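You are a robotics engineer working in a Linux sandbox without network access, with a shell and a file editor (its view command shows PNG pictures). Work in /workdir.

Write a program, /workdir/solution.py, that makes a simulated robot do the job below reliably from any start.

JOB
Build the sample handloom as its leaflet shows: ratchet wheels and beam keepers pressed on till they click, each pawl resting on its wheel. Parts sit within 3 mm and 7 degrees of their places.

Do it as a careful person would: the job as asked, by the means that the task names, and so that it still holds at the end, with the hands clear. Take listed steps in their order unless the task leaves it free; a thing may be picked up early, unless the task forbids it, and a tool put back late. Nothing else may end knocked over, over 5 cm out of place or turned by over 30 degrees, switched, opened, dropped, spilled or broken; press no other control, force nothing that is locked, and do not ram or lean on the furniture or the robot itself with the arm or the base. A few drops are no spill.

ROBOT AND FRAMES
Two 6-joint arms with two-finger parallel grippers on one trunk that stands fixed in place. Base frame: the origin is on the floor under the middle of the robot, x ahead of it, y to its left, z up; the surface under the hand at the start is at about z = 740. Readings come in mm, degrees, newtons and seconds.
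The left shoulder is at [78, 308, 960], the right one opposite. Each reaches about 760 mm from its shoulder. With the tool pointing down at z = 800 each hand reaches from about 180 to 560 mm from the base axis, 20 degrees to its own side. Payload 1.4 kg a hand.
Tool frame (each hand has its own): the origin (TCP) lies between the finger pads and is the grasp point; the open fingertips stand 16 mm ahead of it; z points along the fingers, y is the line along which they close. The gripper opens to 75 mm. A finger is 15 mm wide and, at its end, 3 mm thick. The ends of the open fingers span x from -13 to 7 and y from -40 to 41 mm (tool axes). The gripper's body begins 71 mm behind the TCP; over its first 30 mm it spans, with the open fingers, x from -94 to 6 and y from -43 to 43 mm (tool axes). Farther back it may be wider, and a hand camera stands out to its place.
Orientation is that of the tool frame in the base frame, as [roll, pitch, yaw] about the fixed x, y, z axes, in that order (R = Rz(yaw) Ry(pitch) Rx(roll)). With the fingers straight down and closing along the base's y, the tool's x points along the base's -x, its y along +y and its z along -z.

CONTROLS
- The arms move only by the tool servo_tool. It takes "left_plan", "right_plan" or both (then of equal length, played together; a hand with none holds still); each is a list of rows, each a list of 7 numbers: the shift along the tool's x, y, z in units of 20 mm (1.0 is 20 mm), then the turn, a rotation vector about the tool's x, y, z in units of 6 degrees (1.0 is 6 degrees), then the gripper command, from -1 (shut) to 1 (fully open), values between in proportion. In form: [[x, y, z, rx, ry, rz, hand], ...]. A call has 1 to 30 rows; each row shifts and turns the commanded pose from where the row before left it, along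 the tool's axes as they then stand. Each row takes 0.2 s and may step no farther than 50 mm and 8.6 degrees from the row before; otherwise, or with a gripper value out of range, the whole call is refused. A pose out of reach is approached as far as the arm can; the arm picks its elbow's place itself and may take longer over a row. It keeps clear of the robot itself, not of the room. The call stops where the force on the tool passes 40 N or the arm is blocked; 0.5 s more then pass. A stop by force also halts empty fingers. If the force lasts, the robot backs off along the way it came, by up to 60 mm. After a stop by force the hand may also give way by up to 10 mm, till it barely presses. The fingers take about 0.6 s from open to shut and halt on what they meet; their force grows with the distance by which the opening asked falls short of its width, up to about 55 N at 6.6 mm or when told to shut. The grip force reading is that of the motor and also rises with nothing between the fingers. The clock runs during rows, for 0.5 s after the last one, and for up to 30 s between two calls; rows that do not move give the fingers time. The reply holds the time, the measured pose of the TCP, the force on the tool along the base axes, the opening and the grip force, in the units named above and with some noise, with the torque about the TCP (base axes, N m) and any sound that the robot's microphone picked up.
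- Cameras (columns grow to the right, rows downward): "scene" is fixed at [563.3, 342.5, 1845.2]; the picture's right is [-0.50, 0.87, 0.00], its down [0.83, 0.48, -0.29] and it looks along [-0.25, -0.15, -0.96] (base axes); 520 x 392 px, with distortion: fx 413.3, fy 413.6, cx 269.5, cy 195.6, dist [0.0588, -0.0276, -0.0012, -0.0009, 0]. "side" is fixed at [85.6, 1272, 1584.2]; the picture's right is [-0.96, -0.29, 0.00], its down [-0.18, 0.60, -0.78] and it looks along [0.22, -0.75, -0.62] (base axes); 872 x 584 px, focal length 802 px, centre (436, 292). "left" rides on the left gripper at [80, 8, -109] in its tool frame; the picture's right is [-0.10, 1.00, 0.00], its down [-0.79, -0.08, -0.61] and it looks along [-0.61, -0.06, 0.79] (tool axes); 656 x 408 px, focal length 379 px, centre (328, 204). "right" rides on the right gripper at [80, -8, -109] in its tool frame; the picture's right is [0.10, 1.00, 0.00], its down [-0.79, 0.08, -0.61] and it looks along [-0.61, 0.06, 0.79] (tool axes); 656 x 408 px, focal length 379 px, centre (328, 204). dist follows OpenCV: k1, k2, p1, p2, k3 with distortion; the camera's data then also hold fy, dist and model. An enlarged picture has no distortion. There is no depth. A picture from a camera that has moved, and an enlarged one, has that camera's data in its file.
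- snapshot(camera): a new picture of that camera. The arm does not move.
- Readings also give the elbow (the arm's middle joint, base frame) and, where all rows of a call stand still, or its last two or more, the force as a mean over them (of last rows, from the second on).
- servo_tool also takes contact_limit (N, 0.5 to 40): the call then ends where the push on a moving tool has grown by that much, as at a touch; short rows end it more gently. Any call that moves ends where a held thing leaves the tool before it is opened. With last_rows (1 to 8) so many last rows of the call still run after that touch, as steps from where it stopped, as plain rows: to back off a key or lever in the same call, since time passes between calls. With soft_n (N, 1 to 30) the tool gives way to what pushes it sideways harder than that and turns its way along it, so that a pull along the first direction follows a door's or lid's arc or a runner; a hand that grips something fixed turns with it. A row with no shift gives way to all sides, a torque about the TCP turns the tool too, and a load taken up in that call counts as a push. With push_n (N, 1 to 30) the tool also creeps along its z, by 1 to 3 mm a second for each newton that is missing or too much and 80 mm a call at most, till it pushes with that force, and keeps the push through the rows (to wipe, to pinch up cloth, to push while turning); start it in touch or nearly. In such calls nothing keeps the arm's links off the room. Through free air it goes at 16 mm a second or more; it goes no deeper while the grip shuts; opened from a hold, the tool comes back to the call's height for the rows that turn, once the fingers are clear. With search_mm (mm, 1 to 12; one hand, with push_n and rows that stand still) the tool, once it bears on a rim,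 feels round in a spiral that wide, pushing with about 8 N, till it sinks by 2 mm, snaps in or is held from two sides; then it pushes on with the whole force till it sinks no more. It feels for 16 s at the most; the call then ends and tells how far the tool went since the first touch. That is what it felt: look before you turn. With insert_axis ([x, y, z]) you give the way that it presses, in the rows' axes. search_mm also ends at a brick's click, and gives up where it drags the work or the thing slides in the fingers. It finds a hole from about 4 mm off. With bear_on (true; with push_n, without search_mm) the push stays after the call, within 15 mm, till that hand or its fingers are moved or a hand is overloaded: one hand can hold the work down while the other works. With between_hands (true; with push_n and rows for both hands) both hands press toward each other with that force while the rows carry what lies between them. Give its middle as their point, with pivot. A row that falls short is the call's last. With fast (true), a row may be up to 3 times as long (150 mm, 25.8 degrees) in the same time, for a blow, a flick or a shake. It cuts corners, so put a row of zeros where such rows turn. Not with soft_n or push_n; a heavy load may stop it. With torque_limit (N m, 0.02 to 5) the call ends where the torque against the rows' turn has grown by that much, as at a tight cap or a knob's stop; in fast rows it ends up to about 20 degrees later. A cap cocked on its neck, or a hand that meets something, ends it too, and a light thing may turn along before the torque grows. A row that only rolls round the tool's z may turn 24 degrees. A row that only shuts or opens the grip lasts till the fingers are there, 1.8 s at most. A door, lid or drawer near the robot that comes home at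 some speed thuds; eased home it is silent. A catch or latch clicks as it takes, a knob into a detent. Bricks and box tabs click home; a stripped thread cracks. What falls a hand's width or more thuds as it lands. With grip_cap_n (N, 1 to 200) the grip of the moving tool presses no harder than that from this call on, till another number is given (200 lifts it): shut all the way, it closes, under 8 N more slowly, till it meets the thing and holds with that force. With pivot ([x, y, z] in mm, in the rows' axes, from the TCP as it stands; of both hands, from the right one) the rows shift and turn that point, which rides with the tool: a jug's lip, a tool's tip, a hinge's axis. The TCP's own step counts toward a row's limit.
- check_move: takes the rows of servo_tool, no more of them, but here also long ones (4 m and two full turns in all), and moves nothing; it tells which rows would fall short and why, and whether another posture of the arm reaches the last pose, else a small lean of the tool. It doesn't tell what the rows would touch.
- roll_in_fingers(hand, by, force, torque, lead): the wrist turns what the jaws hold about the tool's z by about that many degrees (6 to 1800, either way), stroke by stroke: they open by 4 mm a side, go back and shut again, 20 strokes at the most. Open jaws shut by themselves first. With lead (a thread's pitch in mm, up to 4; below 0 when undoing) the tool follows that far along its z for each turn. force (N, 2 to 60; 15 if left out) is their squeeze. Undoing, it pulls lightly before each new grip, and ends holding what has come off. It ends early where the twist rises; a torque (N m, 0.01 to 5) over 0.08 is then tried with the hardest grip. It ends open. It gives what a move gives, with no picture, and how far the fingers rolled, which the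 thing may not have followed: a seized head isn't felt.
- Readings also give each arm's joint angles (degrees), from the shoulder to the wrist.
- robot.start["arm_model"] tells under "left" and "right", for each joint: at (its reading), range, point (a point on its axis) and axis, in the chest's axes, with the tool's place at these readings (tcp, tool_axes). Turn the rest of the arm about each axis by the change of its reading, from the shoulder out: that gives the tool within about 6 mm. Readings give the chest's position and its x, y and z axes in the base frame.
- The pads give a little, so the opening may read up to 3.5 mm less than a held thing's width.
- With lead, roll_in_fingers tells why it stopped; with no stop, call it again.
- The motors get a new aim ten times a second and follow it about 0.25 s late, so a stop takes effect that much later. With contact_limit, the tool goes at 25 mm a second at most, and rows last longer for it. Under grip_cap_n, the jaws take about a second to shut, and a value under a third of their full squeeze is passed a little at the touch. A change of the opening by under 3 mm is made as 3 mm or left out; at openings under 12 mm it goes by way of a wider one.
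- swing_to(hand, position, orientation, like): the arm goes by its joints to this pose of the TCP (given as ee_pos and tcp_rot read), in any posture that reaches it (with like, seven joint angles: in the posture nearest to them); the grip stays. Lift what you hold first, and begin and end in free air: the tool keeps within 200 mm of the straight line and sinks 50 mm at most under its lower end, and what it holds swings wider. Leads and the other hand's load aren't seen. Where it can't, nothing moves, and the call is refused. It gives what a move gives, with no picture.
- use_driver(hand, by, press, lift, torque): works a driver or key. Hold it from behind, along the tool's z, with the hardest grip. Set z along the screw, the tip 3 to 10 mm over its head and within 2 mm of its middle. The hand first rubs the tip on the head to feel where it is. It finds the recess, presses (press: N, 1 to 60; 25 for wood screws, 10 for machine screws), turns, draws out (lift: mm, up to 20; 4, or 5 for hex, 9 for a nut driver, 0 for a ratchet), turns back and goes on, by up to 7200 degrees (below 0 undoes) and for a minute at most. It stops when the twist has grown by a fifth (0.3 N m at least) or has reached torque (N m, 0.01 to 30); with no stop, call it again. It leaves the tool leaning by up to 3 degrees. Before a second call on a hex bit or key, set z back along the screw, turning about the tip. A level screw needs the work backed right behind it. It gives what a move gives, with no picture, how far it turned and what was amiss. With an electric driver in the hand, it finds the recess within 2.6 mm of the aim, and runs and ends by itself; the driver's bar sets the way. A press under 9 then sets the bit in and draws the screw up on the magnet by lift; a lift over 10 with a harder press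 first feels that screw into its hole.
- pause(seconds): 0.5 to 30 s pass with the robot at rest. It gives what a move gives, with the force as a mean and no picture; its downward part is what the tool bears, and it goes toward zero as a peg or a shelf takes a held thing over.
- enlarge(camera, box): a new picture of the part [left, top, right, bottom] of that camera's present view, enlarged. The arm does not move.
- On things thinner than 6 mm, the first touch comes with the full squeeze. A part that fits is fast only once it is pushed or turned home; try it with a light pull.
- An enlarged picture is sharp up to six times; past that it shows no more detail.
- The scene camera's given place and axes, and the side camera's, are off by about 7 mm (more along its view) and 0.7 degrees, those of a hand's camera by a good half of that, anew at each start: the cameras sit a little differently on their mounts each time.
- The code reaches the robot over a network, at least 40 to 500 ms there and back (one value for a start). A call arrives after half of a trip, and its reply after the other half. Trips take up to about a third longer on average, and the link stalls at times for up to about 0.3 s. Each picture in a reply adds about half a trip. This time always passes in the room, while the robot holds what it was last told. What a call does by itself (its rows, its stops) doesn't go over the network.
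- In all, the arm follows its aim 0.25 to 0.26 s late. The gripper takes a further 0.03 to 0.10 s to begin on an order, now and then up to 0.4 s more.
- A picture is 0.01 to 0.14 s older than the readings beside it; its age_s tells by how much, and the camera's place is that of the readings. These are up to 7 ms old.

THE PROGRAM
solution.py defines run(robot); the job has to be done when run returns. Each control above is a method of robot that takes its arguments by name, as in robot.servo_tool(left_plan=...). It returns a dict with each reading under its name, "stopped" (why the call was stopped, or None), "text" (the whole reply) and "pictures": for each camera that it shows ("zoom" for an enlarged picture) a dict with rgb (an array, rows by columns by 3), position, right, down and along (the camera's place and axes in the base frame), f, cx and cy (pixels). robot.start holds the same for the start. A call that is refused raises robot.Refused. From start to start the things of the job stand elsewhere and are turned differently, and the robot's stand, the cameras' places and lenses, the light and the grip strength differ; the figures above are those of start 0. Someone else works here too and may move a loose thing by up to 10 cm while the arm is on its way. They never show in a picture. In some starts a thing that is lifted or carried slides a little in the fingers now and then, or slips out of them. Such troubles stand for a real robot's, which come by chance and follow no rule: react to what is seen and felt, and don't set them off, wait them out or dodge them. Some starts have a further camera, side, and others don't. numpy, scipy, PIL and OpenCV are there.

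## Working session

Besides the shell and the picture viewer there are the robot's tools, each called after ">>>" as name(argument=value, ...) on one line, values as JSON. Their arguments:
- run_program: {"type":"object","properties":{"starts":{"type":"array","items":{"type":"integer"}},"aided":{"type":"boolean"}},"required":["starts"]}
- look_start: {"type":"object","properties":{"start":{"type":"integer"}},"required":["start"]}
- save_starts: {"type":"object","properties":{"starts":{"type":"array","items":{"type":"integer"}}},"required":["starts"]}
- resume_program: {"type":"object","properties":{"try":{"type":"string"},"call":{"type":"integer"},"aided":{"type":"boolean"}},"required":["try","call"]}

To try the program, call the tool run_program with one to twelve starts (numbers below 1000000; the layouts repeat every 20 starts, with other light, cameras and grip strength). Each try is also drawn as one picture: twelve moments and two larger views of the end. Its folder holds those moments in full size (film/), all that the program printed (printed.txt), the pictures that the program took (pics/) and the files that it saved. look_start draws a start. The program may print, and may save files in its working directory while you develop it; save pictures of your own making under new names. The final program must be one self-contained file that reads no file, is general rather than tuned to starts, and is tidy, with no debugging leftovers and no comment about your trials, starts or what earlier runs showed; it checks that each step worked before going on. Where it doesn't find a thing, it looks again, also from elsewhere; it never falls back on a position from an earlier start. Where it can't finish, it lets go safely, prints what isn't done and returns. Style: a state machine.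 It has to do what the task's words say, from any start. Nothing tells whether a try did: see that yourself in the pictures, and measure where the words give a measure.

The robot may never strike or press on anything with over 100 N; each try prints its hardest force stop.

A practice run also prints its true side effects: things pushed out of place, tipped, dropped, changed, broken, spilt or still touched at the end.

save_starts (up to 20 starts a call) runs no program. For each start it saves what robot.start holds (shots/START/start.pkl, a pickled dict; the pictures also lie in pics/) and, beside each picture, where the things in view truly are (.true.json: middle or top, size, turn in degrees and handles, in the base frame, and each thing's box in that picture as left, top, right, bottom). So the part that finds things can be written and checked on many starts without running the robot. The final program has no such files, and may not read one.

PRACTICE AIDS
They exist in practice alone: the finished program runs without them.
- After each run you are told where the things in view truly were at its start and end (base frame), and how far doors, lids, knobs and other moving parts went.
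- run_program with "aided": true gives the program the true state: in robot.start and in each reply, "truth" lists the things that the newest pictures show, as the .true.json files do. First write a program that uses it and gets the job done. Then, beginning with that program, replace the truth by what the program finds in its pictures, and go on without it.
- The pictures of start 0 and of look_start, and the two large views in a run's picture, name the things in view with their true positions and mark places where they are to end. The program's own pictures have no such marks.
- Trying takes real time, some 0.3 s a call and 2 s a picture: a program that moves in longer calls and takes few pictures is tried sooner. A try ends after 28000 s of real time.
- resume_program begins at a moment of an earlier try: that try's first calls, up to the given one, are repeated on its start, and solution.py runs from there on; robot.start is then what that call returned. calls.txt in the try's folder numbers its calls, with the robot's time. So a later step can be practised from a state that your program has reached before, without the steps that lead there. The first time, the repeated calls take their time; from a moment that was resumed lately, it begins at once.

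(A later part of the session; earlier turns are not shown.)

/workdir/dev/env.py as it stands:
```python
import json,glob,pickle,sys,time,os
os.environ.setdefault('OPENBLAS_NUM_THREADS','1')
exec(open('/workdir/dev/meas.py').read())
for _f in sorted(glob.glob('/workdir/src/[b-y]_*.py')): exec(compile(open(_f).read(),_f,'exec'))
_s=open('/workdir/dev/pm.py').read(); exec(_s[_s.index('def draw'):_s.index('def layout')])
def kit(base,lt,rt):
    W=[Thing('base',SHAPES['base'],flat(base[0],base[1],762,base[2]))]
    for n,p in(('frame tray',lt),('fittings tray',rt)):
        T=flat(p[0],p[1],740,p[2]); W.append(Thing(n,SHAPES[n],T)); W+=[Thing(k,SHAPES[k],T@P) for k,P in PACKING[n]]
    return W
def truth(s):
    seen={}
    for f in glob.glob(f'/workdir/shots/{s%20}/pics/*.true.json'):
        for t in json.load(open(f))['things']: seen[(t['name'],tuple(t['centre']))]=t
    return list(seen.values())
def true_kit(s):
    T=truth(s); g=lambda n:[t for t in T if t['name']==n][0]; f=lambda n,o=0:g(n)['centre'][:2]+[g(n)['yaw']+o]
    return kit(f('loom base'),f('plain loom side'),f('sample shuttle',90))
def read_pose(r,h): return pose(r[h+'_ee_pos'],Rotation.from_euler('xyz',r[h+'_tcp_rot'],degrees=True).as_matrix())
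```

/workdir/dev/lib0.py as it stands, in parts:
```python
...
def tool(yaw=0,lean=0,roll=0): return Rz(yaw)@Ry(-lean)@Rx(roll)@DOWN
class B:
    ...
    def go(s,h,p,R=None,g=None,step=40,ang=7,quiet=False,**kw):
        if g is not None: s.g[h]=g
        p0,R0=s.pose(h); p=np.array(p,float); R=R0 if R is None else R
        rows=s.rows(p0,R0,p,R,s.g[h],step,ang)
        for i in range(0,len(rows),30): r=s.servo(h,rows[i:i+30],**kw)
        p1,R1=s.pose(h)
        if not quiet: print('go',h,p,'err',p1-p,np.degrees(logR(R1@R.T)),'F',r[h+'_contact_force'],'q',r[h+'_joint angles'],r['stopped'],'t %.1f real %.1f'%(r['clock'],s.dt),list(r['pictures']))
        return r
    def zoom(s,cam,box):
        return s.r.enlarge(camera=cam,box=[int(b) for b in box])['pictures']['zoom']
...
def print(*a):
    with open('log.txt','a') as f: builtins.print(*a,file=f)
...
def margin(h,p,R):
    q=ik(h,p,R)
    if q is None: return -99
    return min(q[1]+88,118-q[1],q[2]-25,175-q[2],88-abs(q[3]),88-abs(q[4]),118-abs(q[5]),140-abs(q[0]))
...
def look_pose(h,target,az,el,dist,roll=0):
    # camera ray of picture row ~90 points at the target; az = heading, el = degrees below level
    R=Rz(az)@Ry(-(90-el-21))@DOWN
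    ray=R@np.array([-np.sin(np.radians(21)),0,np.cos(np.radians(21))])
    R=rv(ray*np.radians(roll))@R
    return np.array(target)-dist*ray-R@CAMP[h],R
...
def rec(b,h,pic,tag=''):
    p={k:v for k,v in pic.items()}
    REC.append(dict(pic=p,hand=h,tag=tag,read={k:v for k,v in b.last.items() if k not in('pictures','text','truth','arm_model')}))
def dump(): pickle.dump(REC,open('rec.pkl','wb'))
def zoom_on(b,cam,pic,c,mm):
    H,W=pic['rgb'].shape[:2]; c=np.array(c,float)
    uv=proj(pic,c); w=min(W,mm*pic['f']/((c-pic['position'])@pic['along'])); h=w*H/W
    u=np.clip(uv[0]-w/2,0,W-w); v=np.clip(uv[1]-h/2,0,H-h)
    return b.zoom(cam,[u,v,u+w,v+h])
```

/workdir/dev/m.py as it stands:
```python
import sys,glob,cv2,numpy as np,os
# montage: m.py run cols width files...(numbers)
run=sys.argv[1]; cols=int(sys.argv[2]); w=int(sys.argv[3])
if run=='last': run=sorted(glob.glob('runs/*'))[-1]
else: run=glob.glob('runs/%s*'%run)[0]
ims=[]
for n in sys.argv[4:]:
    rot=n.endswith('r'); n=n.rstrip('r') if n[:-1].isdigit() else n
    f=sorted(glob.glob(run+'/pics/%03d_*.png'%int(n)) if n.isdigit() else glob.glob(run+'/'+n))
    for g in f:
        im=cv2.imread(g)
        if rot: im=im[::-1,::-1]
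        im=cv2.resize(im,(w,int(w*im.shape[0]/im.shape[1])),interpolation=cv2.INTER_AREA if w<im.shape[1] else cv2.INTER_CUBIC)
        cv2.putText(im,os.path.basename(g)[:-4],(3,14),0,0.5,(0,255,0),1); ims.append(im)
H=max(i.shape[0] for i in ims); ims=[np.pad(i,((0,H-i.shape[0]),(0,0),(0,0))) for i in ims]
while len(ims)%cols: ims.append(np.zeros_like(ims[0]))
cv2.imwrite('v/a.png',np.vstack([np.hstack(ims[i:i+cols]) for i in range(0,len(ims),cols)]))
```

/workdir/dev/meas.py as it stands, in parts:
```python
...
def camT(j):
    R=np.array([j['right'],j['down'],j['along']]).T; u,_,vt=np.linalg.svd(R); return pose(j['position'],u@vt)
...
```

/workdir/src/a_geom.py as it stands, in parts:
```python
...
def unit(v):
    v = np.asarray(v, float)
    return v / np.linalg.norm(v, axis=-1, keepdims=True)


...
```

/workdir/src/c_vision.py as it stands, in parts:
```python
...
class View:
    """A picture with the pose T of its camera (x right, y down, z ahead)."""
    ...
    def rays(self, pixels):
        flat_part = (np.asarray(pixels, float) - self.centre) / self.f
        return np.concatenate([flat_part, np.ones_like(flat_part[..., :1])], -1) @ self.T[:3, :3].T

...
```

```bash
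cd /workdir; cut -c1-330 runs/007_start0/log.txt | sed 's/  */ /g; s/\[ /[/g; s/step //; s/ None$//; s/0\. /0 /g'
```

```text
go right [250 -450 1100.] err [-0.7 0.2 -1.5] [-0.24 0.14 -0.2 ] F [-1.9, 3.0, -4.5] q [-38.7, -9.1, 0.0, 84.8, 84.5, 87.4, -8.1] None t 2.0 real 0.9 []
go left [400 190 930.] err [-1. 0.6 -3.2] [-0.1 -0.3 -0.1] F [-5.1, 2.6, -1.1] q [15.9, 28.6, 0.0, 80.7, 70.4, 90.0, 15.8] None t 4.0 real 1.0 []
go left [400 190 800.] err [-0.5 1.2 5.3] [0.1 0 0.1] F [1.1, -0.3, 0.9] q [15.9, 37.2, 0.0, 96.2, 46.6, 90.1, 16.0] None t 5.3 real 0.8 []
go left [400 190 800.] err [0.1 0.5 -1.3] [0.1 0.2 0.1] F [-1.0, 0.4, 0.0] q [15.9, 38.2, 0.0, 96.2, 45.8, 90.1, 16.0] None t 6.1 real 0.6 []
[0.5 0 0 0 0 0 ] -> [0.4 0.1 -1.3] [0.1 0.2 0.2] F [-4.7, 0.5, 1.1] t 6.9
[0.5 0 0 0 0 0 ] -> [1.1 -0.3 -1. ] [0.1 0.1 0.2] F [-1.8, 1.7, 0.6] t 7.7
[0.5 0 0 0 0 0 ] -> [2.4 -0.6 -0.9] [0.1 0 0.2] F [-2.6, 1.1, 0.1] t 8.6
[0.5 0 0 0 0 0 ] -> [2.7 -1.2 -1.9] [0.1 0.1 0.1] F [-2.2, 0.4, 0.9] t 9.4
[0.5 0 0 0 0 0 ] -> [4.3 -1.4 -0.6] [0.1 -0.1 0.2] F [-1.1, 1.4, 0.1] t 10.3
[0.5 0 0 0 0 0 ] -> [4.3 -1.4 -0.6] [0 -0.1 0.2] F [-2.1, 0.2, 0.3] t 11.1
[-0.5 -0 -0 -0 -0 -0 ] -> [4.3 -1.4 -0.6] [0 -0.1 0.2] F [-1.1, 1.4, 0.4] t 12.0
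[-0.5 -0 -0 -0 -0 -0 ] -> [4.6 -0.1 -1. ] [0 -0.1 0.3] F [-3.9, 0.5, -0.3] t 12.9
[-0.5 -0 -0 -0 -0 -0 ] -> [4.2 -1.1 -0.6] [0 -0.1 0.2] F [0.5, 0.2, 0.7] t 13.7
[-0.5 -0 -0 -0 -0 -0 ] -> [3.5 -0.3 -1.4] [0.1 0 0.3] F [5.8, -1.5, -2.2] t 14.6
[-0.5 -0 -0 -0 -0 -0 ] -> [3.1 -1. -1.8] [0.1 0 0.2] F [0.6, -0.1, 0.0] t 15.4
[-0.5 -0 -0 -0 -0 -0 ] -> [2. -1.1 -2.3] [0.1 0.1 0.1] F [2.3, -1.0, -1.9] t 16.2
[-0.5 -0 -0 -0 -0 -0 ] -> [2. -1. -2.3] [0.1 0.1 0.1] F [1.2, -0.2, -0.6] t 17.1
[-0.5 -0 -0 -0 -0 -0 ] -> [0.6 -0.5 -3. ] [0.2 0.3 0.2] F [1.8, 0.4, -0.5] t 17.9
[-0.5 -0 -0 -0 -0 -0 ] -> [-0.7 -0.4 -3.4] [0.2 0.4 0.1] F [1.8, -0.7, -0.7] t 18.9
[-0.5 -0 -0 -0 -0 -0 ] -> [-1.5 -1. -2.9] [0.2 0.4 0.1] F [2.1, -0.6, -0.7] t 19.8
[0.5 0 0 0 0 0 ] -> [-1.4 -0.9 -3.1] [0.2 0.4 0.1] F [2.3, -0.2, -0.4] t 20.6
[0.5 0 0 0 0 0 ] -> [-1.3 -0.6 -3.1] [0.2 0.4 0.1] F [-0.9, 0.0, -0.7] t 21.5
[0.5 0 0 0 0 0 ] -> [-0.5 -0.1 -2.7] [0.2 0.3 0.2] F [-0.8, 0.2, -0.6] t 22.4
[0.5 0 0 0 0 0 ] -> [-0.3 -0.5 -2.6] [0.2 0.3 0.2] F [-0.4, 0.2, 0.1] t 23.2
[0 0.5 0 0 0 0 ] -> [-0.3 -0.5 -2.5] [0.2 0.3 0.2] F [-1.3, 0.3, -0.8] t 24.0
[0 0.5 0 0 0 0 ] -> [-0.1 -0.2 -2.5] [0.2 0.3 0.2] F [0.3, -0.7, -0.4] t 24.9
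[0 0.5 0 0 0 0 ] -> [-0.1 0.1 -2.5] [0.2 0.3 0.2] F [-0.3, -0.9, -0.1] t 25.7
[0 0.5 0 0 0 0 ] -> [-0.1 0.1 -2.5] [0.2 0.3 0.2] F [-0.2, -0.8, -0.8] t 26.6
[0 0.5 0 0 0 0 ] -> [0.6 0.4 -2.3] [0.2 0.2 0.2] F [-1.5, 0.1, -0.6] t 27.4
[0 0.5 0 0 0 0 ] -> [0.6 0.7 -2.2] [0.1 0.2 0.2] F [0.9, -0.6, 0.6] t 28.3
[-0 -0.5 -0 -0 -0 -0 ] -> [0.6 0.7 -2.2] [0.2 0.2 0.2] F [1.0, -0.7, -0.3] t 29.1
[-0 -0.5 -0 -0 -0 -0 ] -> [0.6 0.2 -2.4] [0.1 0.2 0.1] F [0.8, -0.2, -0.3] t 30.0
[-0 -0.5 -0 -0 -0 -0 ] -> [0.5 0 -2.3] [0.1 0.2 0.1] F [0.0, -0.9, -0.3] t 30.8
[-0 -0.5 -0 -0 -0 -0 ] -> [0 -0.6 -2.3] [0.1 0.2 -0 ] F [1.3, 0.0, 0.9] t 31.7
[-0 -0.5 -0 -0 -0 -0 ] -> [-0.2 -0.3 -2.1] [0.2 0.3 0.1] F [-0.2, 1.5, -0.6] t 32.5
[-0 -0.5 -0 -0 -0 -0 ] -> [-0.1 -0.5 -2.2] [0.2 0.3 0.1] F [0.4, 1.0, 0.0] t 33.4
[-0 -0.5 -0 -0 -0 -0 ] -> [-0.1 -0.6 -2.2] [0.2 0.3 -0 ] F [-1.0, 0.5, -0.1] t 34.2
[-0 -0.5 -0 -0 -0 -0 ] -> [-0.1 -0.6 -2.2] [0.2 0.3 -0 ] F [-1.3, 0.5, 0.7] t 35.1
[-0 -0.5 -0 -0 -0 -0 ] -> [0.5 -2.1 -1.9] [0.1 0.2 0.1] F [-1.4, 0.8, 0.3] t 35.9
[-0 -0.5 -0 -0 -0 -0 ] -> [0.5 -2.1 -1.9] [0.1 0.2 0.1] F [-0.9, 1.2, 1.0] t 36.8
[0 0.5 0 0 0 0 ] -> [0.5 -2.1 -1.9] [0.1 0.2 0.1] F [-1.5, 1.0, -0.4] t 37.6
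[0 0.5 0 0 0 0 ] -> [0.6 -1.8 -1.9] [0.1 0.2 0.1] F [0.1, 0.1, -1.2] t 38.5
[0 0.5 0 0 0 0 ] -> [0.7 -1.6 -1.9] [0.1 0.2 0.1] F [0.0, -0.3, -0.7] t 39.4
[0 0.5 0 0 0 0 ] -> [0.6 -1.7 -1.9] [0.1 0.2 0.1] F [0.2, 0.4, -0.4] t 40.2
[0 0 0.5 0 0 0 ] -> [0.1 -1.2 -2.1] [0.1 0.2 0.2] F [3.7, -0.8, -1.0] t 41.1
[0 0 0.5 0 0 0 ] -> [0 -1.3 -2.3] [0.1 0.2 0.2] F [0.6, -0.9, -0.7] t 41.8
[0 0 0.5 0 0 0 ] -> [0 -1.4 -2.3] [0.1 0.2 0.2] F [0.8, -0.5, -0.3] t 42.6
[0 0 0.5 0 0 0 ] -> [0 -0.2 -1.7] [0.2 0.4 0.3] F [-3.5, 1.6, -1.0] t 43.3
[0 0 0.5 0 0 0 ] -> [-0.2 -1. -1.6] [0.2 0.3 0.2] F [-0.3, 0.5, -1.4] t 44.1
[0 0 0.5 0 0 0 ] -> [0 -1.3 -1.2] [0.2 0.3 0.2] F [-0.5, 0.9, 0.5] t 44.9
[-0 -0 -0.5 -0 -0 -0 ] -> [0.1 -1.4 -1.3] [0.2 0.3 0.2] F [-1.6, 1.6, -1.1] t 45.6
[-0 -0 -0.5 -0 -0 -0 ] -> [0.1 -1.4 -1.2] [0.2 0.3 0.2] F [-0.5, 0.9, 0.0] t 46.4
[-0 -0 -0.5 -0 -0 -0 ] -> [0.1 -1.4 -1.2] [0.2 0.3 0.2] F [-0.9, 0.0, -0.3] t 47.1
[-0 -0 -0.5 -0 -0 -0 ] -> [0.2 -1.5 -1.3] [0.2 0.3 0.2] F [-1.8, 1.2, -0.2] t 47.9
[-0 -0 -0.5 -0 -0 -0 ] -> [1.9 -1.3 -0.7] [0.1 0.1 0.2] F [-2.7, 1.6, 0.0] t 48.7
[-0 -0 -0.5 -0 -0 -0 ] -> [2. -1.5 -0.7] [0.1 0.1 0.2] F [-1.6, 1.1, 0.2] t 49.4
[-0 -0 -0.5 -0 -0 -0 ] -> [2. -1.3 -0.8] [0.1 0 0.2] F [0.2, -0.1, 0.0] t 50.2
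[-0 -0 -0.5 -0 -0 -0 ] -> [2.2 -1.6 -1.2] [0.1 0 0.2] F [0.5, -0.1, 0.4] t 51.0
[-0 -0 -0.5 -0 -0 -0 ] -> [2.1 -1.6 -1.2] [0.1 0 0.2] F [-1.1, 0.1, -0.1] t 51.7
[-0 -0 -0.5 -0 -0 -0 ] -> [2. -2.1 -1.3] [0.1 0 0.1] F [0.2, -0.3, 0.2] t 52.5
[0 0 0.5 0 0 0 ] -> [1.3 -1.7 -2.1] [0.1 0 0.1] F [1.1, 0.0, 0.0] t 53.2
[0 0 0.5 0 0 0 ] -> [0.9 -1.7 -2. ] [0.1 0.2 0.1] F [-1.4, 1.4, 0.4] t 54.0
[0 0 0.5 0 0 0 ] -> [0.9 -1.7 -2. ] [0.1 0.1 0.1] F [-0.3, -0.7, -0.7] t 54.8
[0 0 0.5 0 0 0 ] -> [0.9 -1.7 -2. ] [0.1 0.1 0.1] F [-0.5, 0.0, -0.3] t 55.5
[0 0 0 0 0 0.2] -> [0.9 -1.7 -2. ] [0.1 0.1 0.1] F [-0.6, 0.0, 0.5] t 56.3
[0 0 0 0 0 0.2] -> [1.3 -1.8 -2.1] [0.1 0.1 0.5] F [-0.1, 0.4, -0.3] t 57.1
[0 0 0 0 0 0.2] -> [1.3 -1.8 -2.1] [0.1 0.1 0.5] F [0.1, -0.3, 0.2] t 57.8
[0 0 0 0 0 0.2] -> [1.3 -1.8 -2.1] [0.1 0.1 0.5] F [0.2, 0.4, -0.5] t 58.6
[0 0 0 0 0 0.2] -> [1.3 -1.9 -2.1] [0.1 0.1 0.8] F [-0.5, -0.2, -0.1] t 59.4
[0 0 0 0 0 0.2] -> [1.3 -2. -2.1] [0.1 0.1 1.1] F [0.5, -0.3, 1.0] t 60.1
[-0 -0 -0 -0 -0 -0.2] -> [0.9 -1.4 -2.3] [0.1 0.1 1.1] F [2.7, -0.2, -0.5] t 60.9
[-0 -0 -0 -0 -0 -0.2] -> [0.8 -1.7 -2.5] [0.1 0.2 1.1] F [0.4, -0.2, -0.1] t 61.6
[-0 -0 -0 -0 -0 -0.2] -> [0.7 -1.7 -2.5] [0.1 0.2 0.7] F [0.0, -0.2, -0.2] t 62.4
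[-0 -0 -0 -0 -0 -0.2] -> [0.7 -1.7 -2.4] [0.1 0.2 0.7] F [-0.7, 0.3, 0.7] t 63.1
[-0 -0 -0 -0 -0 -0.2] -> [0.7 -1.7 -2.4] [0.1 0.2 0.7] F [-0.2, -0.8, -0.3] t 63.9
[-0 -0 -0 -0 -0 -0.2] -> [0.6 -1.6 -2.4] [0.1 0.2 0.3] F [0.4, -0.6, 0.0] t 64.7
[-0 -0 -0 -0 -0 -0.2] -> [0.6 -1.2 -2.5] [0.1 0.2 -0 ] F [-3.1, 0.8, 0.9] t 65.5
[-0 -0 -0 -0 -0 -0.2] -> [0.8 -1.5 -2.4] [0.1 0.2 -0 ] F [-0.5, 0.8, 0.8] t 66.3
[-0 -0 -0 -0 -0 -0.2] -> [0.4 -1.3 -2.2] [0.1 0.2 -0.3] F [-0.4, 0.4, -0.5] t 67.0
[-0 -0 -0 -0 -0 -0.2] -> [0.4 -1.3 -2.2] [0.1 0.2 -0.3] F [-0.9, -0.8, -0.3] t 67.8
[0 0 0 0 0 0.2] -> [0.6 -1.3 -2.4] [0.1 0.2 -0.3] F [1.1, 0.9, 0.1] t 68.6
[0 0 0 0 0 0.2] -> [0.6 -1.3 -2.3] [0.1 0.2 -0.3] F [0.1, -0.5, -0.4] t 69.3
[0 0 0 0 0 0.2] -> [0.1 -1.7 -2. ] [0.2 0.3 -0.3] F [-4.5, 0.9, -0.2] t 70.1
[0 0 0 0 0 0.2] -> [0.4 -1.6 -2.1] [0.2 0.3 0.2] F [-1.5, 0.1, -0.2] t 70.8
[0 0 0 0.2 0 0 ] -> [0.7 -1.2 -1.9] [0.2 0.3 0.2] F [-1.8, 0.5, -0.6] t 71.6
[0 0 0 0.2 0 0 ] -> [0.7 -1.2 -1.9] [0.2 0.2 0.2] F [0.2, -0.4, 0.6] t 72.4
[0 0 0 0.2 0 0 ] -> [0.7 -1. -1.3] [0.4 0.4 0.2] F [-0.8, 0.8, -0.2] t 73.1
[0 0 0 0.2 0 0 ] -> [0.8 -1.1 -1.3] [0.4 0.4 0.2] F [-2.0, 0.3, 0.6] t 73.9
[0 0 0 0.2 0 0 ] -> [1.1 -0.7 -1.3] [0.9 0.2 0.1] F [2.0, 0.4, 0.2] t 74.6
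[0 0 0 0.2 0 0 ] -> [1.2 -0.5 -1.4] [0.9 0.2 0.2] F [-2.9, 0.8, 1.2] t 75.4
[-0 -0 -0 -0.2 -0 -0 ] -> [1.6 -1.7 -0.8] [0.9 0.1 0.1] F [-4.7, 1.9, 0.8] t 76.2
[-0 -0 -0 -0.2 -0 -0 ] -> [1.8 -1.5 -0.7] [0.9 0.1 0.1] F [-1.2, 1.0, 0.7] t 76.9
[-0 -0 -0 -0.2 -0 -0 ] -> [2.3 -0.7 -1.7] [0.5 0.1 0.4] F [-6.6, 1.3, 0.8] t 77.7
[-0 -0 -0 -0.2 -0 -0 ] -> [2.3 -1.1 -1.4] [0.5 0 0.3] F [0.9, -0.2, 0.1] t 78.4
[-0 -0 -0 -0.2 -0 -0 ] -> [2.3 -1.4 -1.5] [0.5 0 0.3] F [-0.1, -1.0, 1.1] t 79.2
[-0 -0 -0 -0.2 -0 -0 ] -> [1. -1.1 -2.9] [0.1 0.3 0.3] F [1.8, -1.1, 0.0] t 79.9
[-0 -0 -0 -0.2 -0 -0 ] -> [0.7 -1.4 -2.9] [0.1 0.3 0.2] F [-0.6, 0.4, -0.3] t 80.9
[-0 -0 -0 -0.2 -0 -0 ] -> [0.7 -1.4 -2.8] [0.1 0.3 0.2] F [0.1, 0.7, -0.4] t 81.6
[-0 -0 -0 -0.2 -0 -0 ] -> [0.3 -1.9 -2.8] [-0.4 0.5 0.2] F [-1.9, 0.0, 0.1] t 82.4
[-0 -0 -0 -0.2 -0 -0 ] -> [1. -1.5 -3.4] [-0.6 0.3 0.2] F [1.7, -1.5, -0.2] t 83.2
[0 0 0 0.2 0 0 ] -> [1. -1.5 -3.4] [-0.6 0.3 0.2] F [1.7, -0.9, -0.5] t 83.9
[0 0 0 0.2 0 0 ] -> [2. -2. -2.1] [-0.5 0.3 0.2] F [1.4, -0.1, -1.0] t 84.7
[0 0 0 0.2 0 0 ] -> [1.9 -1.9 -2.2] [-0.5 0.3 0.2] F [1.1, -1.1, 0.6] t 85.5
[0 0 0 0.2 0 0 ] -> [1.7 -2.4 -1.4] [-0.3 0.4 0.1] F [1.4, 0.0, 0.4] t 86.2
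[0 0 0 0 0 0.] -> [1.6 -2.3 -1.3] [-0.3 0.4 0.1] F [-1.2, 0.5, 0.8] t 87.0
[0 0 0 0 0 0.] -> [1.6 -2.3 -1.3] [-0.3 0.4 0.1] F [-0.3, 1.4, -0.3] t 87.8
[0 0 0 0 0 0.] -> [1.6 -2.3 -1.3] [-0.3 0.4 0.1] F [-1.1, 0.2, -0.5] t 88.5
[0 0 8. 0 0 0.] -> [-0.4 -1.1 2.3] [0.1 0.7 0.2] F [0.0, -0.6, -0.6] t 89.5
[0 0 -8. 0 0 0.] -> [2.7 -2. 1.1] [-0.2 -0 0.2] F [-0.6, 0.3, 0.9] t 90.4
[0 0 8. 0 0 0.] -> [0.4 -0.4 3.6] [0.1 0.8 0.3] F [1.2, 0.3, -2.4] t 91.5
[0 0 -8. 0 0 0.] -> [1.8 -1.9 0.1] [-0.2 0.1 0.2] F [-0.8, 0.1, 0.9] t 92.4
[0 0 8. 0 0 0.] -> [-1.1 -0.1 1.6] [0.1 0.8 0.3] F [0.0, 0.0, -0.4] t 93.5
[0 0 -8. 0 0 0.] -> [2.2 -0.3 -1.4] [-0.1 0.2 0.4] F [-6.8, 0.6, 0.8] t 94.5
[0 0 -40 0 0 0.] -> [1.1 -1.9 -21.3] [-0 0.4 0.2] F [-0.2, 0.5, 0.3] t 96.8 stopped in row 9 (left hand): the force on the tool changed by as much as was asked; the commanded pose now lies on the row's line, as far along as the tool got
clock: 96.8
left_ee_pos: [401.1, 188.1, 778.7]
left_tcp_rot: [180.0, -0.4, -179.8]
left_contact_force: [-0.2, 0.5, 0.3]
left_moment: [-0.02, 0.06, -0.01]
left_opening: 0.0
left_grip_force: 38.0
left_joint angles: [16.1, 41.0, 0.0, 96.5, 42.8, 89.8, 16.3]
left_elbow: [246.0, 246.1, 1159.1]
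right_ee_pos: [250.0, -449.8, 1099.3]
right_tcp_rot: [-179.7, 20.1, 150.0]
right_contact_force: [0.1, -0.1, 0.3]
right_moment: [-0.01, 0.04, -0.04]
right_opening: 75.0
right_grip_force: 0.1
right_joint angles: [-38.7, -9.0, 0.0, 84.6, 84.5, 87.4, -8.1]
right_elbow: [43.0, -287.0, 1220.8]
left joints allow a turn about the tool's z of: [140.0, -100.0]
chest position: [-0.0, 0.2, 960.0]
chest axes: [[1.0, 0.0, 0.0], [0.0, 1.0, 0.0], [0.0, 0.0, 1.0]]
stopped in row 9 (left hand): the force on the tool changed by as much as was asked; the commanded pose now lies on the row's line, as far along as the tool got
[0 0 0 0 0 0.] -> [1.1 -1.7 -22.1] [-0.1 0.3 0.3] F [1.1, 0.1, 0.6] t 98.0
[0 0 0 0 0 0.] -> [1.1 -1.7 -22.1] [-0.1 0.3 0.3] F [0.3, -0.6, -0.4] t 99.1
[0 0 -1. 0 0 0.] -> [1.1 -1.7 -22.1] [-0.1 0.3 0.3] F [0.9, -0.2, 0.4] t 99.9
[0 0 -1. 0 0 0.] -> [1.1 -1.7 -22.2] [-0.1 0.3 0.3] F [1.7, -0.4, 1.3] t 100.7
[0 0 -1. 0 0 0.] -> [1.1 -1.8 -22.3] [-0.1 0.3 0.3] F [1.4, -1.1, 2.2] t 101.4
[0 0 -1. 0 0 0.] -> [1.1 -1.9 -22.4] [-0.1 0.3 0.2] F [0.2, -0.2, 3.3] t 102.2
[0 0 -1. 0 0 0.] -> [1. -2.1 -22.4] [-0.1 0.3 0.2] F [0.9, -0.6, 4.1] t 103.0
[0 0 -1. 0 0 0.] -> [1.1 -1.5 -22.3] [-0.1 0.3 0.3] F [2.0, -0.9, 2.6] t 103.8
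[0 0 -1. 0 0 0.] -> [1. -1.9 -22.5] [-0.1 0.3 0.2] F [-1.3, 0.5, 4.2] t 104.5
[0 0 -1. 0 0 0.] -> [1.1 -1.5 -22.5] [-0.1 0.3 0.3] F [1.1, 0.2, 6.1] t 105.3
[0 0 -1. 0 0 0.] -> [1.1 -1.5 -22.4] [-0.1 0.3 0.3] F [0.6, 0.1, 4.8] t 106.0
[0 0 -1. 0 0 0.] -> [1.2 -0.9 -22.6] [-0.1 0.3 0.4] F [0.9, -1.1, 6.0] t 106.8
[0 0 1. 0 0 0.] -> [1.3 -1.7 -22.7] [-0.1 0.3 0.3] F [-0.3, 0.3, 4.9] t 107.6
[0 0 1. 0 0 0.] -> [1.4 -1.4 -22.6] [-0.1 0.3 0.3] F [-1.5, 0.4, 4.2] t 108.3
[0 0 1. 0 0 0.] -> [1.4 -1.4 -22.6] [-0.1 0.3 0.3] F [-2.8, 0.1, 3.9] t 109.3
[0 0 1. 0 0 0.] -> [1.4 -1.4 -22.6] [-0.1 0.3 0.3] F [-0.7, -0.1, 3.4] t 110.1
[0 0 1. 0 0 0.] -> [1.4 -1.4 -22.4] [-0.1 0.3 0.3] F [0.9, -0.6, 2.7] t 110.8
[0 0 1. 0 0 0.] -> [1.4 -1.3 -22.4] [-0.1 0.3 0.3] F [1.3, -1.1, 2.5] t 111.6
[0 0 1. 0 0 0.] -> [1.5 -0.8 -22.3] [-0.1 0.3 0.4] F [-2.3, 0.7, 1.6] t 112.3
[0 0 1. 0 0 0.] -> [1.1 -1.7 -22.1] [-0.1 0.3 0.3] F [-1.4, 1.3, 0.7] t 113.1
[0 0 1. 0 0 0.] -> [1.1 -1.5 -22.1] [-0.1 0.3 0.3] F [0.3, -0.7, 0.6] t 113.9
[0 0 1. 0 0 0.] -> [1.1 -1.5 -22.1] [-0.1 0.3 0.3] F [-0.5, -0.3, 0.2] t 114.6
[0 0 1. 0 0 0.] -> [1.3 -1.7 -21.9] [-0.1 0.3 0.3] F [-1.5, 0.9, 0.2] t 115.4
[0 0 1. 0 0 0.] -> [1.3 -1.7 -21.9] [-0.1 0.3 0.3] F [-0.8, 0.6, 0.8] t 116.2
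[0 0 0 0 0 0.] -> [1.9 -2.2 -22.6] [-0.1 0.2 0.2] F [-2.3, 1.3, 10.0] t 118.7
clock: 118.7
left_ee_pos: [401.9, 187.8, 777.4]
left_tcp_rot: [-179.9, -0.2, -179.8]
left_contact_force: [-2.3, 1.3, 10.0]
left_mean force: [-1.61, 0.9, 8.56]
left_moment: [-0.04, -0.03, 0.03]
left_opening: 0.0
left_grip_force: 37.7
left_joint angles: [16.1, 41.1, 0.0, 96.8, 42.2, 89.8, 16.3]
left_elbow: [246.0, 246.1, 1159.0]
right_ee_pos: [250.0, -449.7, 1099.3]
right_tcp_rot: [-179.7, 20.1, 150.0]
right_contact_force: [-0.3, -0.9, 0.0]
right_mean force: [-0.1, 0.02, 0.13]
right_moment: [-0.03, 0.0, 0.03]
right_opening: 75.0
right_grip_force: 0.0
right_joint angles: [-38.6, -9.0, 0.0, 84.6, 84.5, 87.4, -8.1]
right_elbow: [43.0, -287.0, 1220.8]
left joints allow a turn about the tool's z of: [140.0, -100.0]
chest position: [-0.1, 0.2, 960.0]
chest axes: [[1.0, 0.0, 0.0001], [0.0, 1.0, 0.0], [-0.0001, 0.0, 1.0]]
[0 0 0 0 0 0.] -> [1.9 -2.2 -22.6] [-0.1 0.2 0.2] F [-2.2, 1.2, 9.2] t 119.9
[0 0 10 0 0 0.] -> [1.9 -2.5 -22.2] [-0.1 0.2 0.2] F [-0.9, 1.2, 4.2] t 120.8
[0 0 -20 0 0 0.] -> [1.1 -1.7 -21.2] [-0 0.6 0.2] F [-0.3, 0.7, 0.9] t 122.2 stopped in row 4 (left hand): the force on the tool changed by as much as was asked; the commanded pose now lies on the row's line, as far along as the tool got
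clock: 122.2
left_ee_pos: [401.1, 188.3, 778.8]
left_tcp_rot: [180.0, -0.6, -179.8]
left_contact_force: [-0.3, 0.7, 0.9]
left_moment: [0.02, 0.04, 0.0]
left_opening: 0.0
left_grip_force: 37.3
left_joint angles: [16.1, 41.1, 0.0, 96.5, 43.0, 89.8, 16.3]
left_elbow: [246.0, 246.1, 1159.0]
right_ee_pos: [250.0, -449.7, 1099.3]
right_tcp_rot: [-179.7, 20.1, 150.0]
right_contact_force: [0.3, -0.6, -1.1]
right_moment: [0.01, 0.01, -0.01]
right_opening: 75.0
right_grip_force: 0.2
right_joint angles: [-38.6, -9.0, 0.0, 84.6, 84.5, 87.4, -8.1]
right_elbow: [43.0, -287.0, 1220.8]
left joints allow a turn about the tool's z of: [140.0, -100.0]
chest position: [-0.0, 0.2, 960.0]
chest axes: [[1.0, 0.0, 0.0], [0.0, 1.0, 0.0], [0.0, 0.0, 1.0]]
stopped in row 4 (left hand): the force on the tool changed by as much as was asked; the commanded pose now lies on the row's line, as far along as the tool got
[0 0 0 0 0 0.] -> [2.4 -2.7 -23. ] [-0.6 0.9 0.3] F [-1.9, 0.6, 10.8] t 139.9
clock: 139.9
left_ee_pos: [402.4, 187.3, 777.0]
left_tcp_rot: [-179.4, -0.9, -179.7]
left_contact_force: [-1.9, 0.6, 10.8]
left_mean force: [-0.76, 0.97, 10.46]
left_moment: [0.01, 0.04, 0.04]
left_opening: 0.0
left_grip_force: 37.3
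left_joint angles: [15.9, 41.8, 0.0, 95.8, 43.2, 89.2, 16.2]
left_elbow: [248.0, 245.8, 1156.9]
right_ee_pos: [250.0, -449.7, 1099.3]
right_tcp_rot: [-179.7, 20.1, 150.0]
right_contact_force: [-0.4, 0.1, 0.3]
right_mean force: [0.04, 0.0, 0.02]
right_moment: [0.02, -0.01, 0.03]
right_opening: 75.0
right_grip_force: 0.1
right_joint angles: [-38.6, -9.0, 0.0, 84.6, 84.5, 87.4, -8.1]
right_elbow: [43.0, -287.0, 1220.8]
left joints allow a turn about the tool's z of: [140.0, -100.0]
the left tool went since the first touch: [0.3, -0.1, -0.1]
chest position: [-0.1, 0.2, 960.0]
chest axes: [[1.0, 0.0, 0.0001], [0.0, 1.0, 0.0], [-0.0001, 0.0, 1.0]]
[0 0 40 0 0 0.] -> [-0.1 -1.6 -7.9] [-0.4 1.3 0.3] F [-3.1, 1.2, 0.3] t 140.9
```

```bash
cd /workdir
python3 dev/m.py 004 4 480 4r 5r 6r 7r 8r 9r 11r 3r
```

```text
(no output)
```

View /workdir/v/a.png

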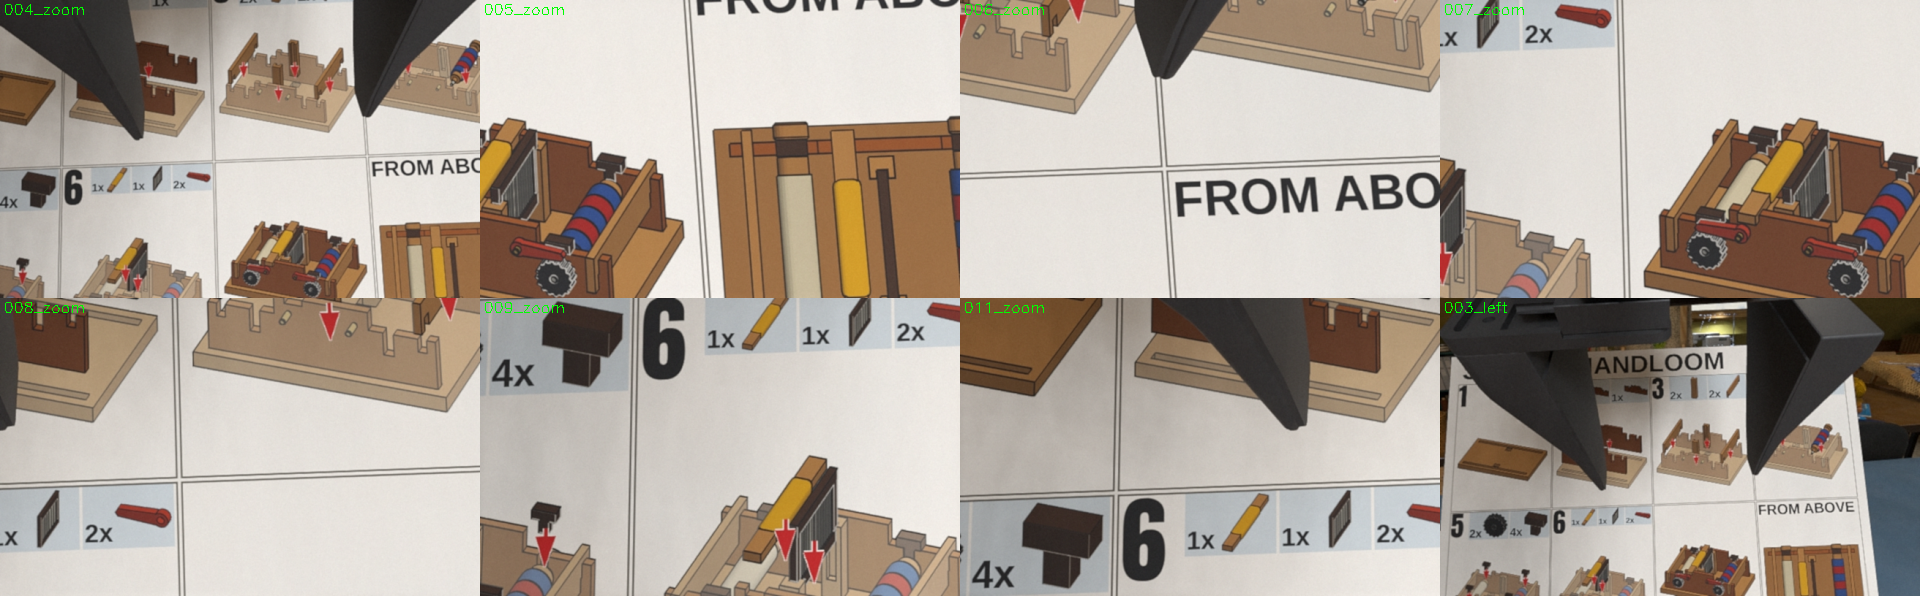

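```bash
cd /workdir; python3 dev/m.py 004 2 900 17r 18r 19r 23r; ls runs/00[23]*/pics | head -40
```

```text
runs/002_start1/pics:
000_left.json
000_left.png
000_right.json
000_right.png
000_scene.json
000_scene.png
000_side.json
000_side.png
001_zoom.json
001_zoom.png
002_zoom.json
002_zoom.png
003_zoom.json
003_zoom.png
004_zoom.json
004_zoom.png
005_zoom.json
005_zoom.png
006_zoom.json
006_zoom.png
007_zoom.json
007_zoom.png
008_zoom.json
008_zoom.png
009_zoom.json
009_zoom.png

runs/003_start1/pics:
000_left.json
000_left.png
000_right.json
000_right.png
000_scene.json
000_scene.png
000_side.json
000_side.png
051_left.json
051_left.png
052_zoom.json
```

View /workdir/v/a.png

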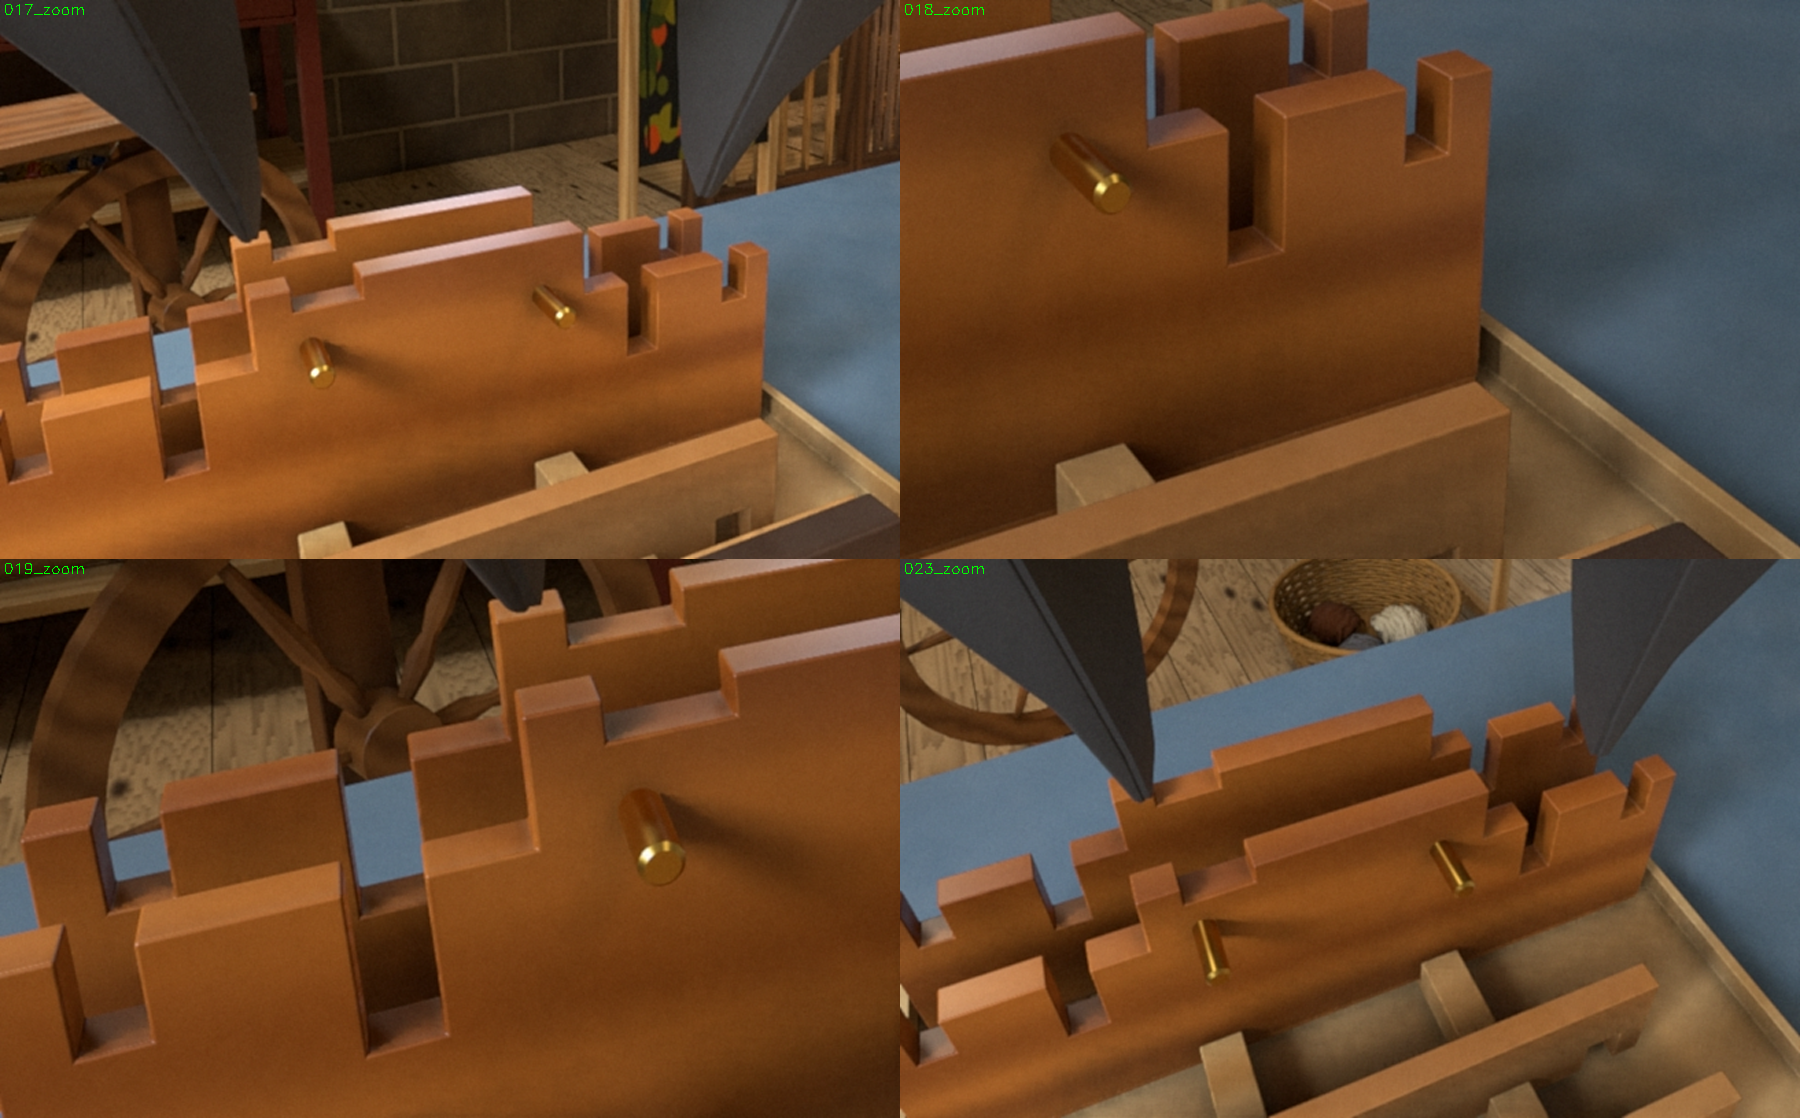

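```bash
cd /workdir; cat > dev/t.py <<'EOF'
exec(open('dev/env.py').read())
S=pickle.load(open('shots/0/start.pkl','rb'))['pictures']
def tri(a,b):
    A=np.zeros((3,3));B=np.zeros(3)
    for n,u in(('side',a),('scene',b)):
        v=View(S[n],camT(S[n])); r=unit(v.rays(u)); P=np.eye(3)-np.outer(r,r); A+=P;B+=P@v.eye
    return np.linalg.solve(A,B)
print(tri((316,71),(97,288)),tri((254,342),(302,380)))
EOF
python3 dev/t.py
cat > dev/e6.py <<'EOF'
def run(robot):
    b=B(robot); h='left'
    b.go('right',[200,-500,1100],tool(-50,20))
    b.go(h,[380,350,1000],tool(0,10))
    for tg,az,el,d in (([600,0,790],-25,50,330),([600,0,790],-35,60,260)):
        p,R=look_pose(h,tg,az,el,d); print(margin(h,p,R),p)
        b.go(h,p,R); b.last=robot.pause(seconds=.5)
        pic=robot.snapshot(camera=h)['pictures'][h]; rec(b,h,pic)
        rec(b,h,b.zoom(h,[164,0,492,204]))
    b.go(h,[330,330,1100],tool(0,20)); b.go(h,[60,560,1100],tool(90,20))
    for c in('scene','side'):
        rec(b,c,robot.snapshot(camera=c)['pictures'][c])
        rec(b,c,zoom_on(b,c,robot.start['pictures'][c],[680,170,830],650))
    dump()
EOF
cat dev/lib0.py dev/e6.py > solution.py
```

```text
[684.23  11.36 992.76] [630.26 474.83 749.98]
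```

```bash
cd /workdir; sed -i 's/\[600,0,790\]/[585,85,785]/g; s/\[680,170,830\],650/[660,240,850],750/' dev/e6.py; cat dev/lib0.py dev/e6.py > solution.py
```

```text
(no output)
```

>>> run_program(starts=[0])

```text
start 0: the program ran to its end; ended at 15 s after 16 calls; force stops 0; side effects: none; picture: runs/008_start0/film.png
truly, at the start (base frame, mm): loom base middle [345.0, 172.0, 751.0], turned -89.0 degrees; pinned loom side middle [328.0, 560.0, 801.0], turned 3.0 degrees; cross rail middle [330.0, 512.0, 771.0], turned 3.0 degrees; cloth beam middle [358.0, -59.0, 772.0], turned -93.0 degrees; pawl middle [380.0, -223.0, 751.0], turned -3.0 degrees; heddle post middle [215.0, 397.0, 804.0], turned -87.0 degrees; plain loom side middle [325.0, 614.0, 801.0], turned 3.0 degrees; cross rail middle [333.0, 470.0, 771.0], turned 3.0 degrees; warp beam middle [355.0, -123.0, 772.0], turned -93.0 degrees; pawl middle [458.0, -227.0, 751.0], turned -3.0 degrees; heddle post middle [459.0, 411.0, 804.0], turned -87.0 degrees; heddle middle [335.0, 428.0, 794.0], turned 3.0 degrees; sample shuttle middle [352.0, -171.0, 755.0], turned -93.0 degrees; beam keeper middle [201.0, -278.0, 760.0], turned 171.0 degrees; beam keeper middle [312.0, -267.0, 764.0], turned -3.0 degrees; beam keeper middle [356.0, -289.0, 765.0], turned -3.0 degrees
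truly, at the end (base frame, mm): loom base middle [345.0, 172.0, 751.0], turned -89.0 degrees; pinned loom side middle [328.0, 560.0, 801.0], turned 3.0 degrees; cross rail middle [330.0, 512.0, 771.0], turned 3.0 degrees; cloth beam middle [358.0, -59.0, 772.0], turned -93.0 degrees; pawl middle [380.0, -223.0, 751.0], turned -3.0 degrees; heddle post middle [215.0, 397.0, 804.0], turned -87.0 degrees; plain loom side middle [325.0, 614.0, 801.0], turned 3.0 degrees; cross rail middle [333.0, 470.0, 771.0], turned 3.0 degrees; warp beam middle [355.0, -123.0, 772.0], turned -93.0 degrees; pawl middle [458.0, -227.0, 751.0], turned -3.0 degrees; heddle post middle [459.0, 411.0, 804.0], turned -87.0 degrees; heddle middle [335.0, 428.0, 794.0], turned 3.0 degrees; sample shuttle middle [352.0, -171.0, 755.0], turned -93.0 degrees; beam keeper middle [201.0, -278.0, 760.0], turned 171.0 degrees; beam keeper middle [312.0, -267.0, 764.0], turned -3.0 degrees; beam keeper middle [356.0, -289.0, 765.0], turned -3.0 degrees
```

```bash
cd /workdir; ls runs/008_start0/pics | grep png; python3 dev/m.py 008 3 656 $(ls runs/008_start0/pics | grep png | grep -v ^000 | cut -c1-3)
```

```text
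000_left.png
000_right.png
000_scene.png
000_side.png
006_left.png
007_zoom.png
010_left.png
011_zoom.png
015_scene.png
016_zoom.png
017_side.png
018_zoom.png
```

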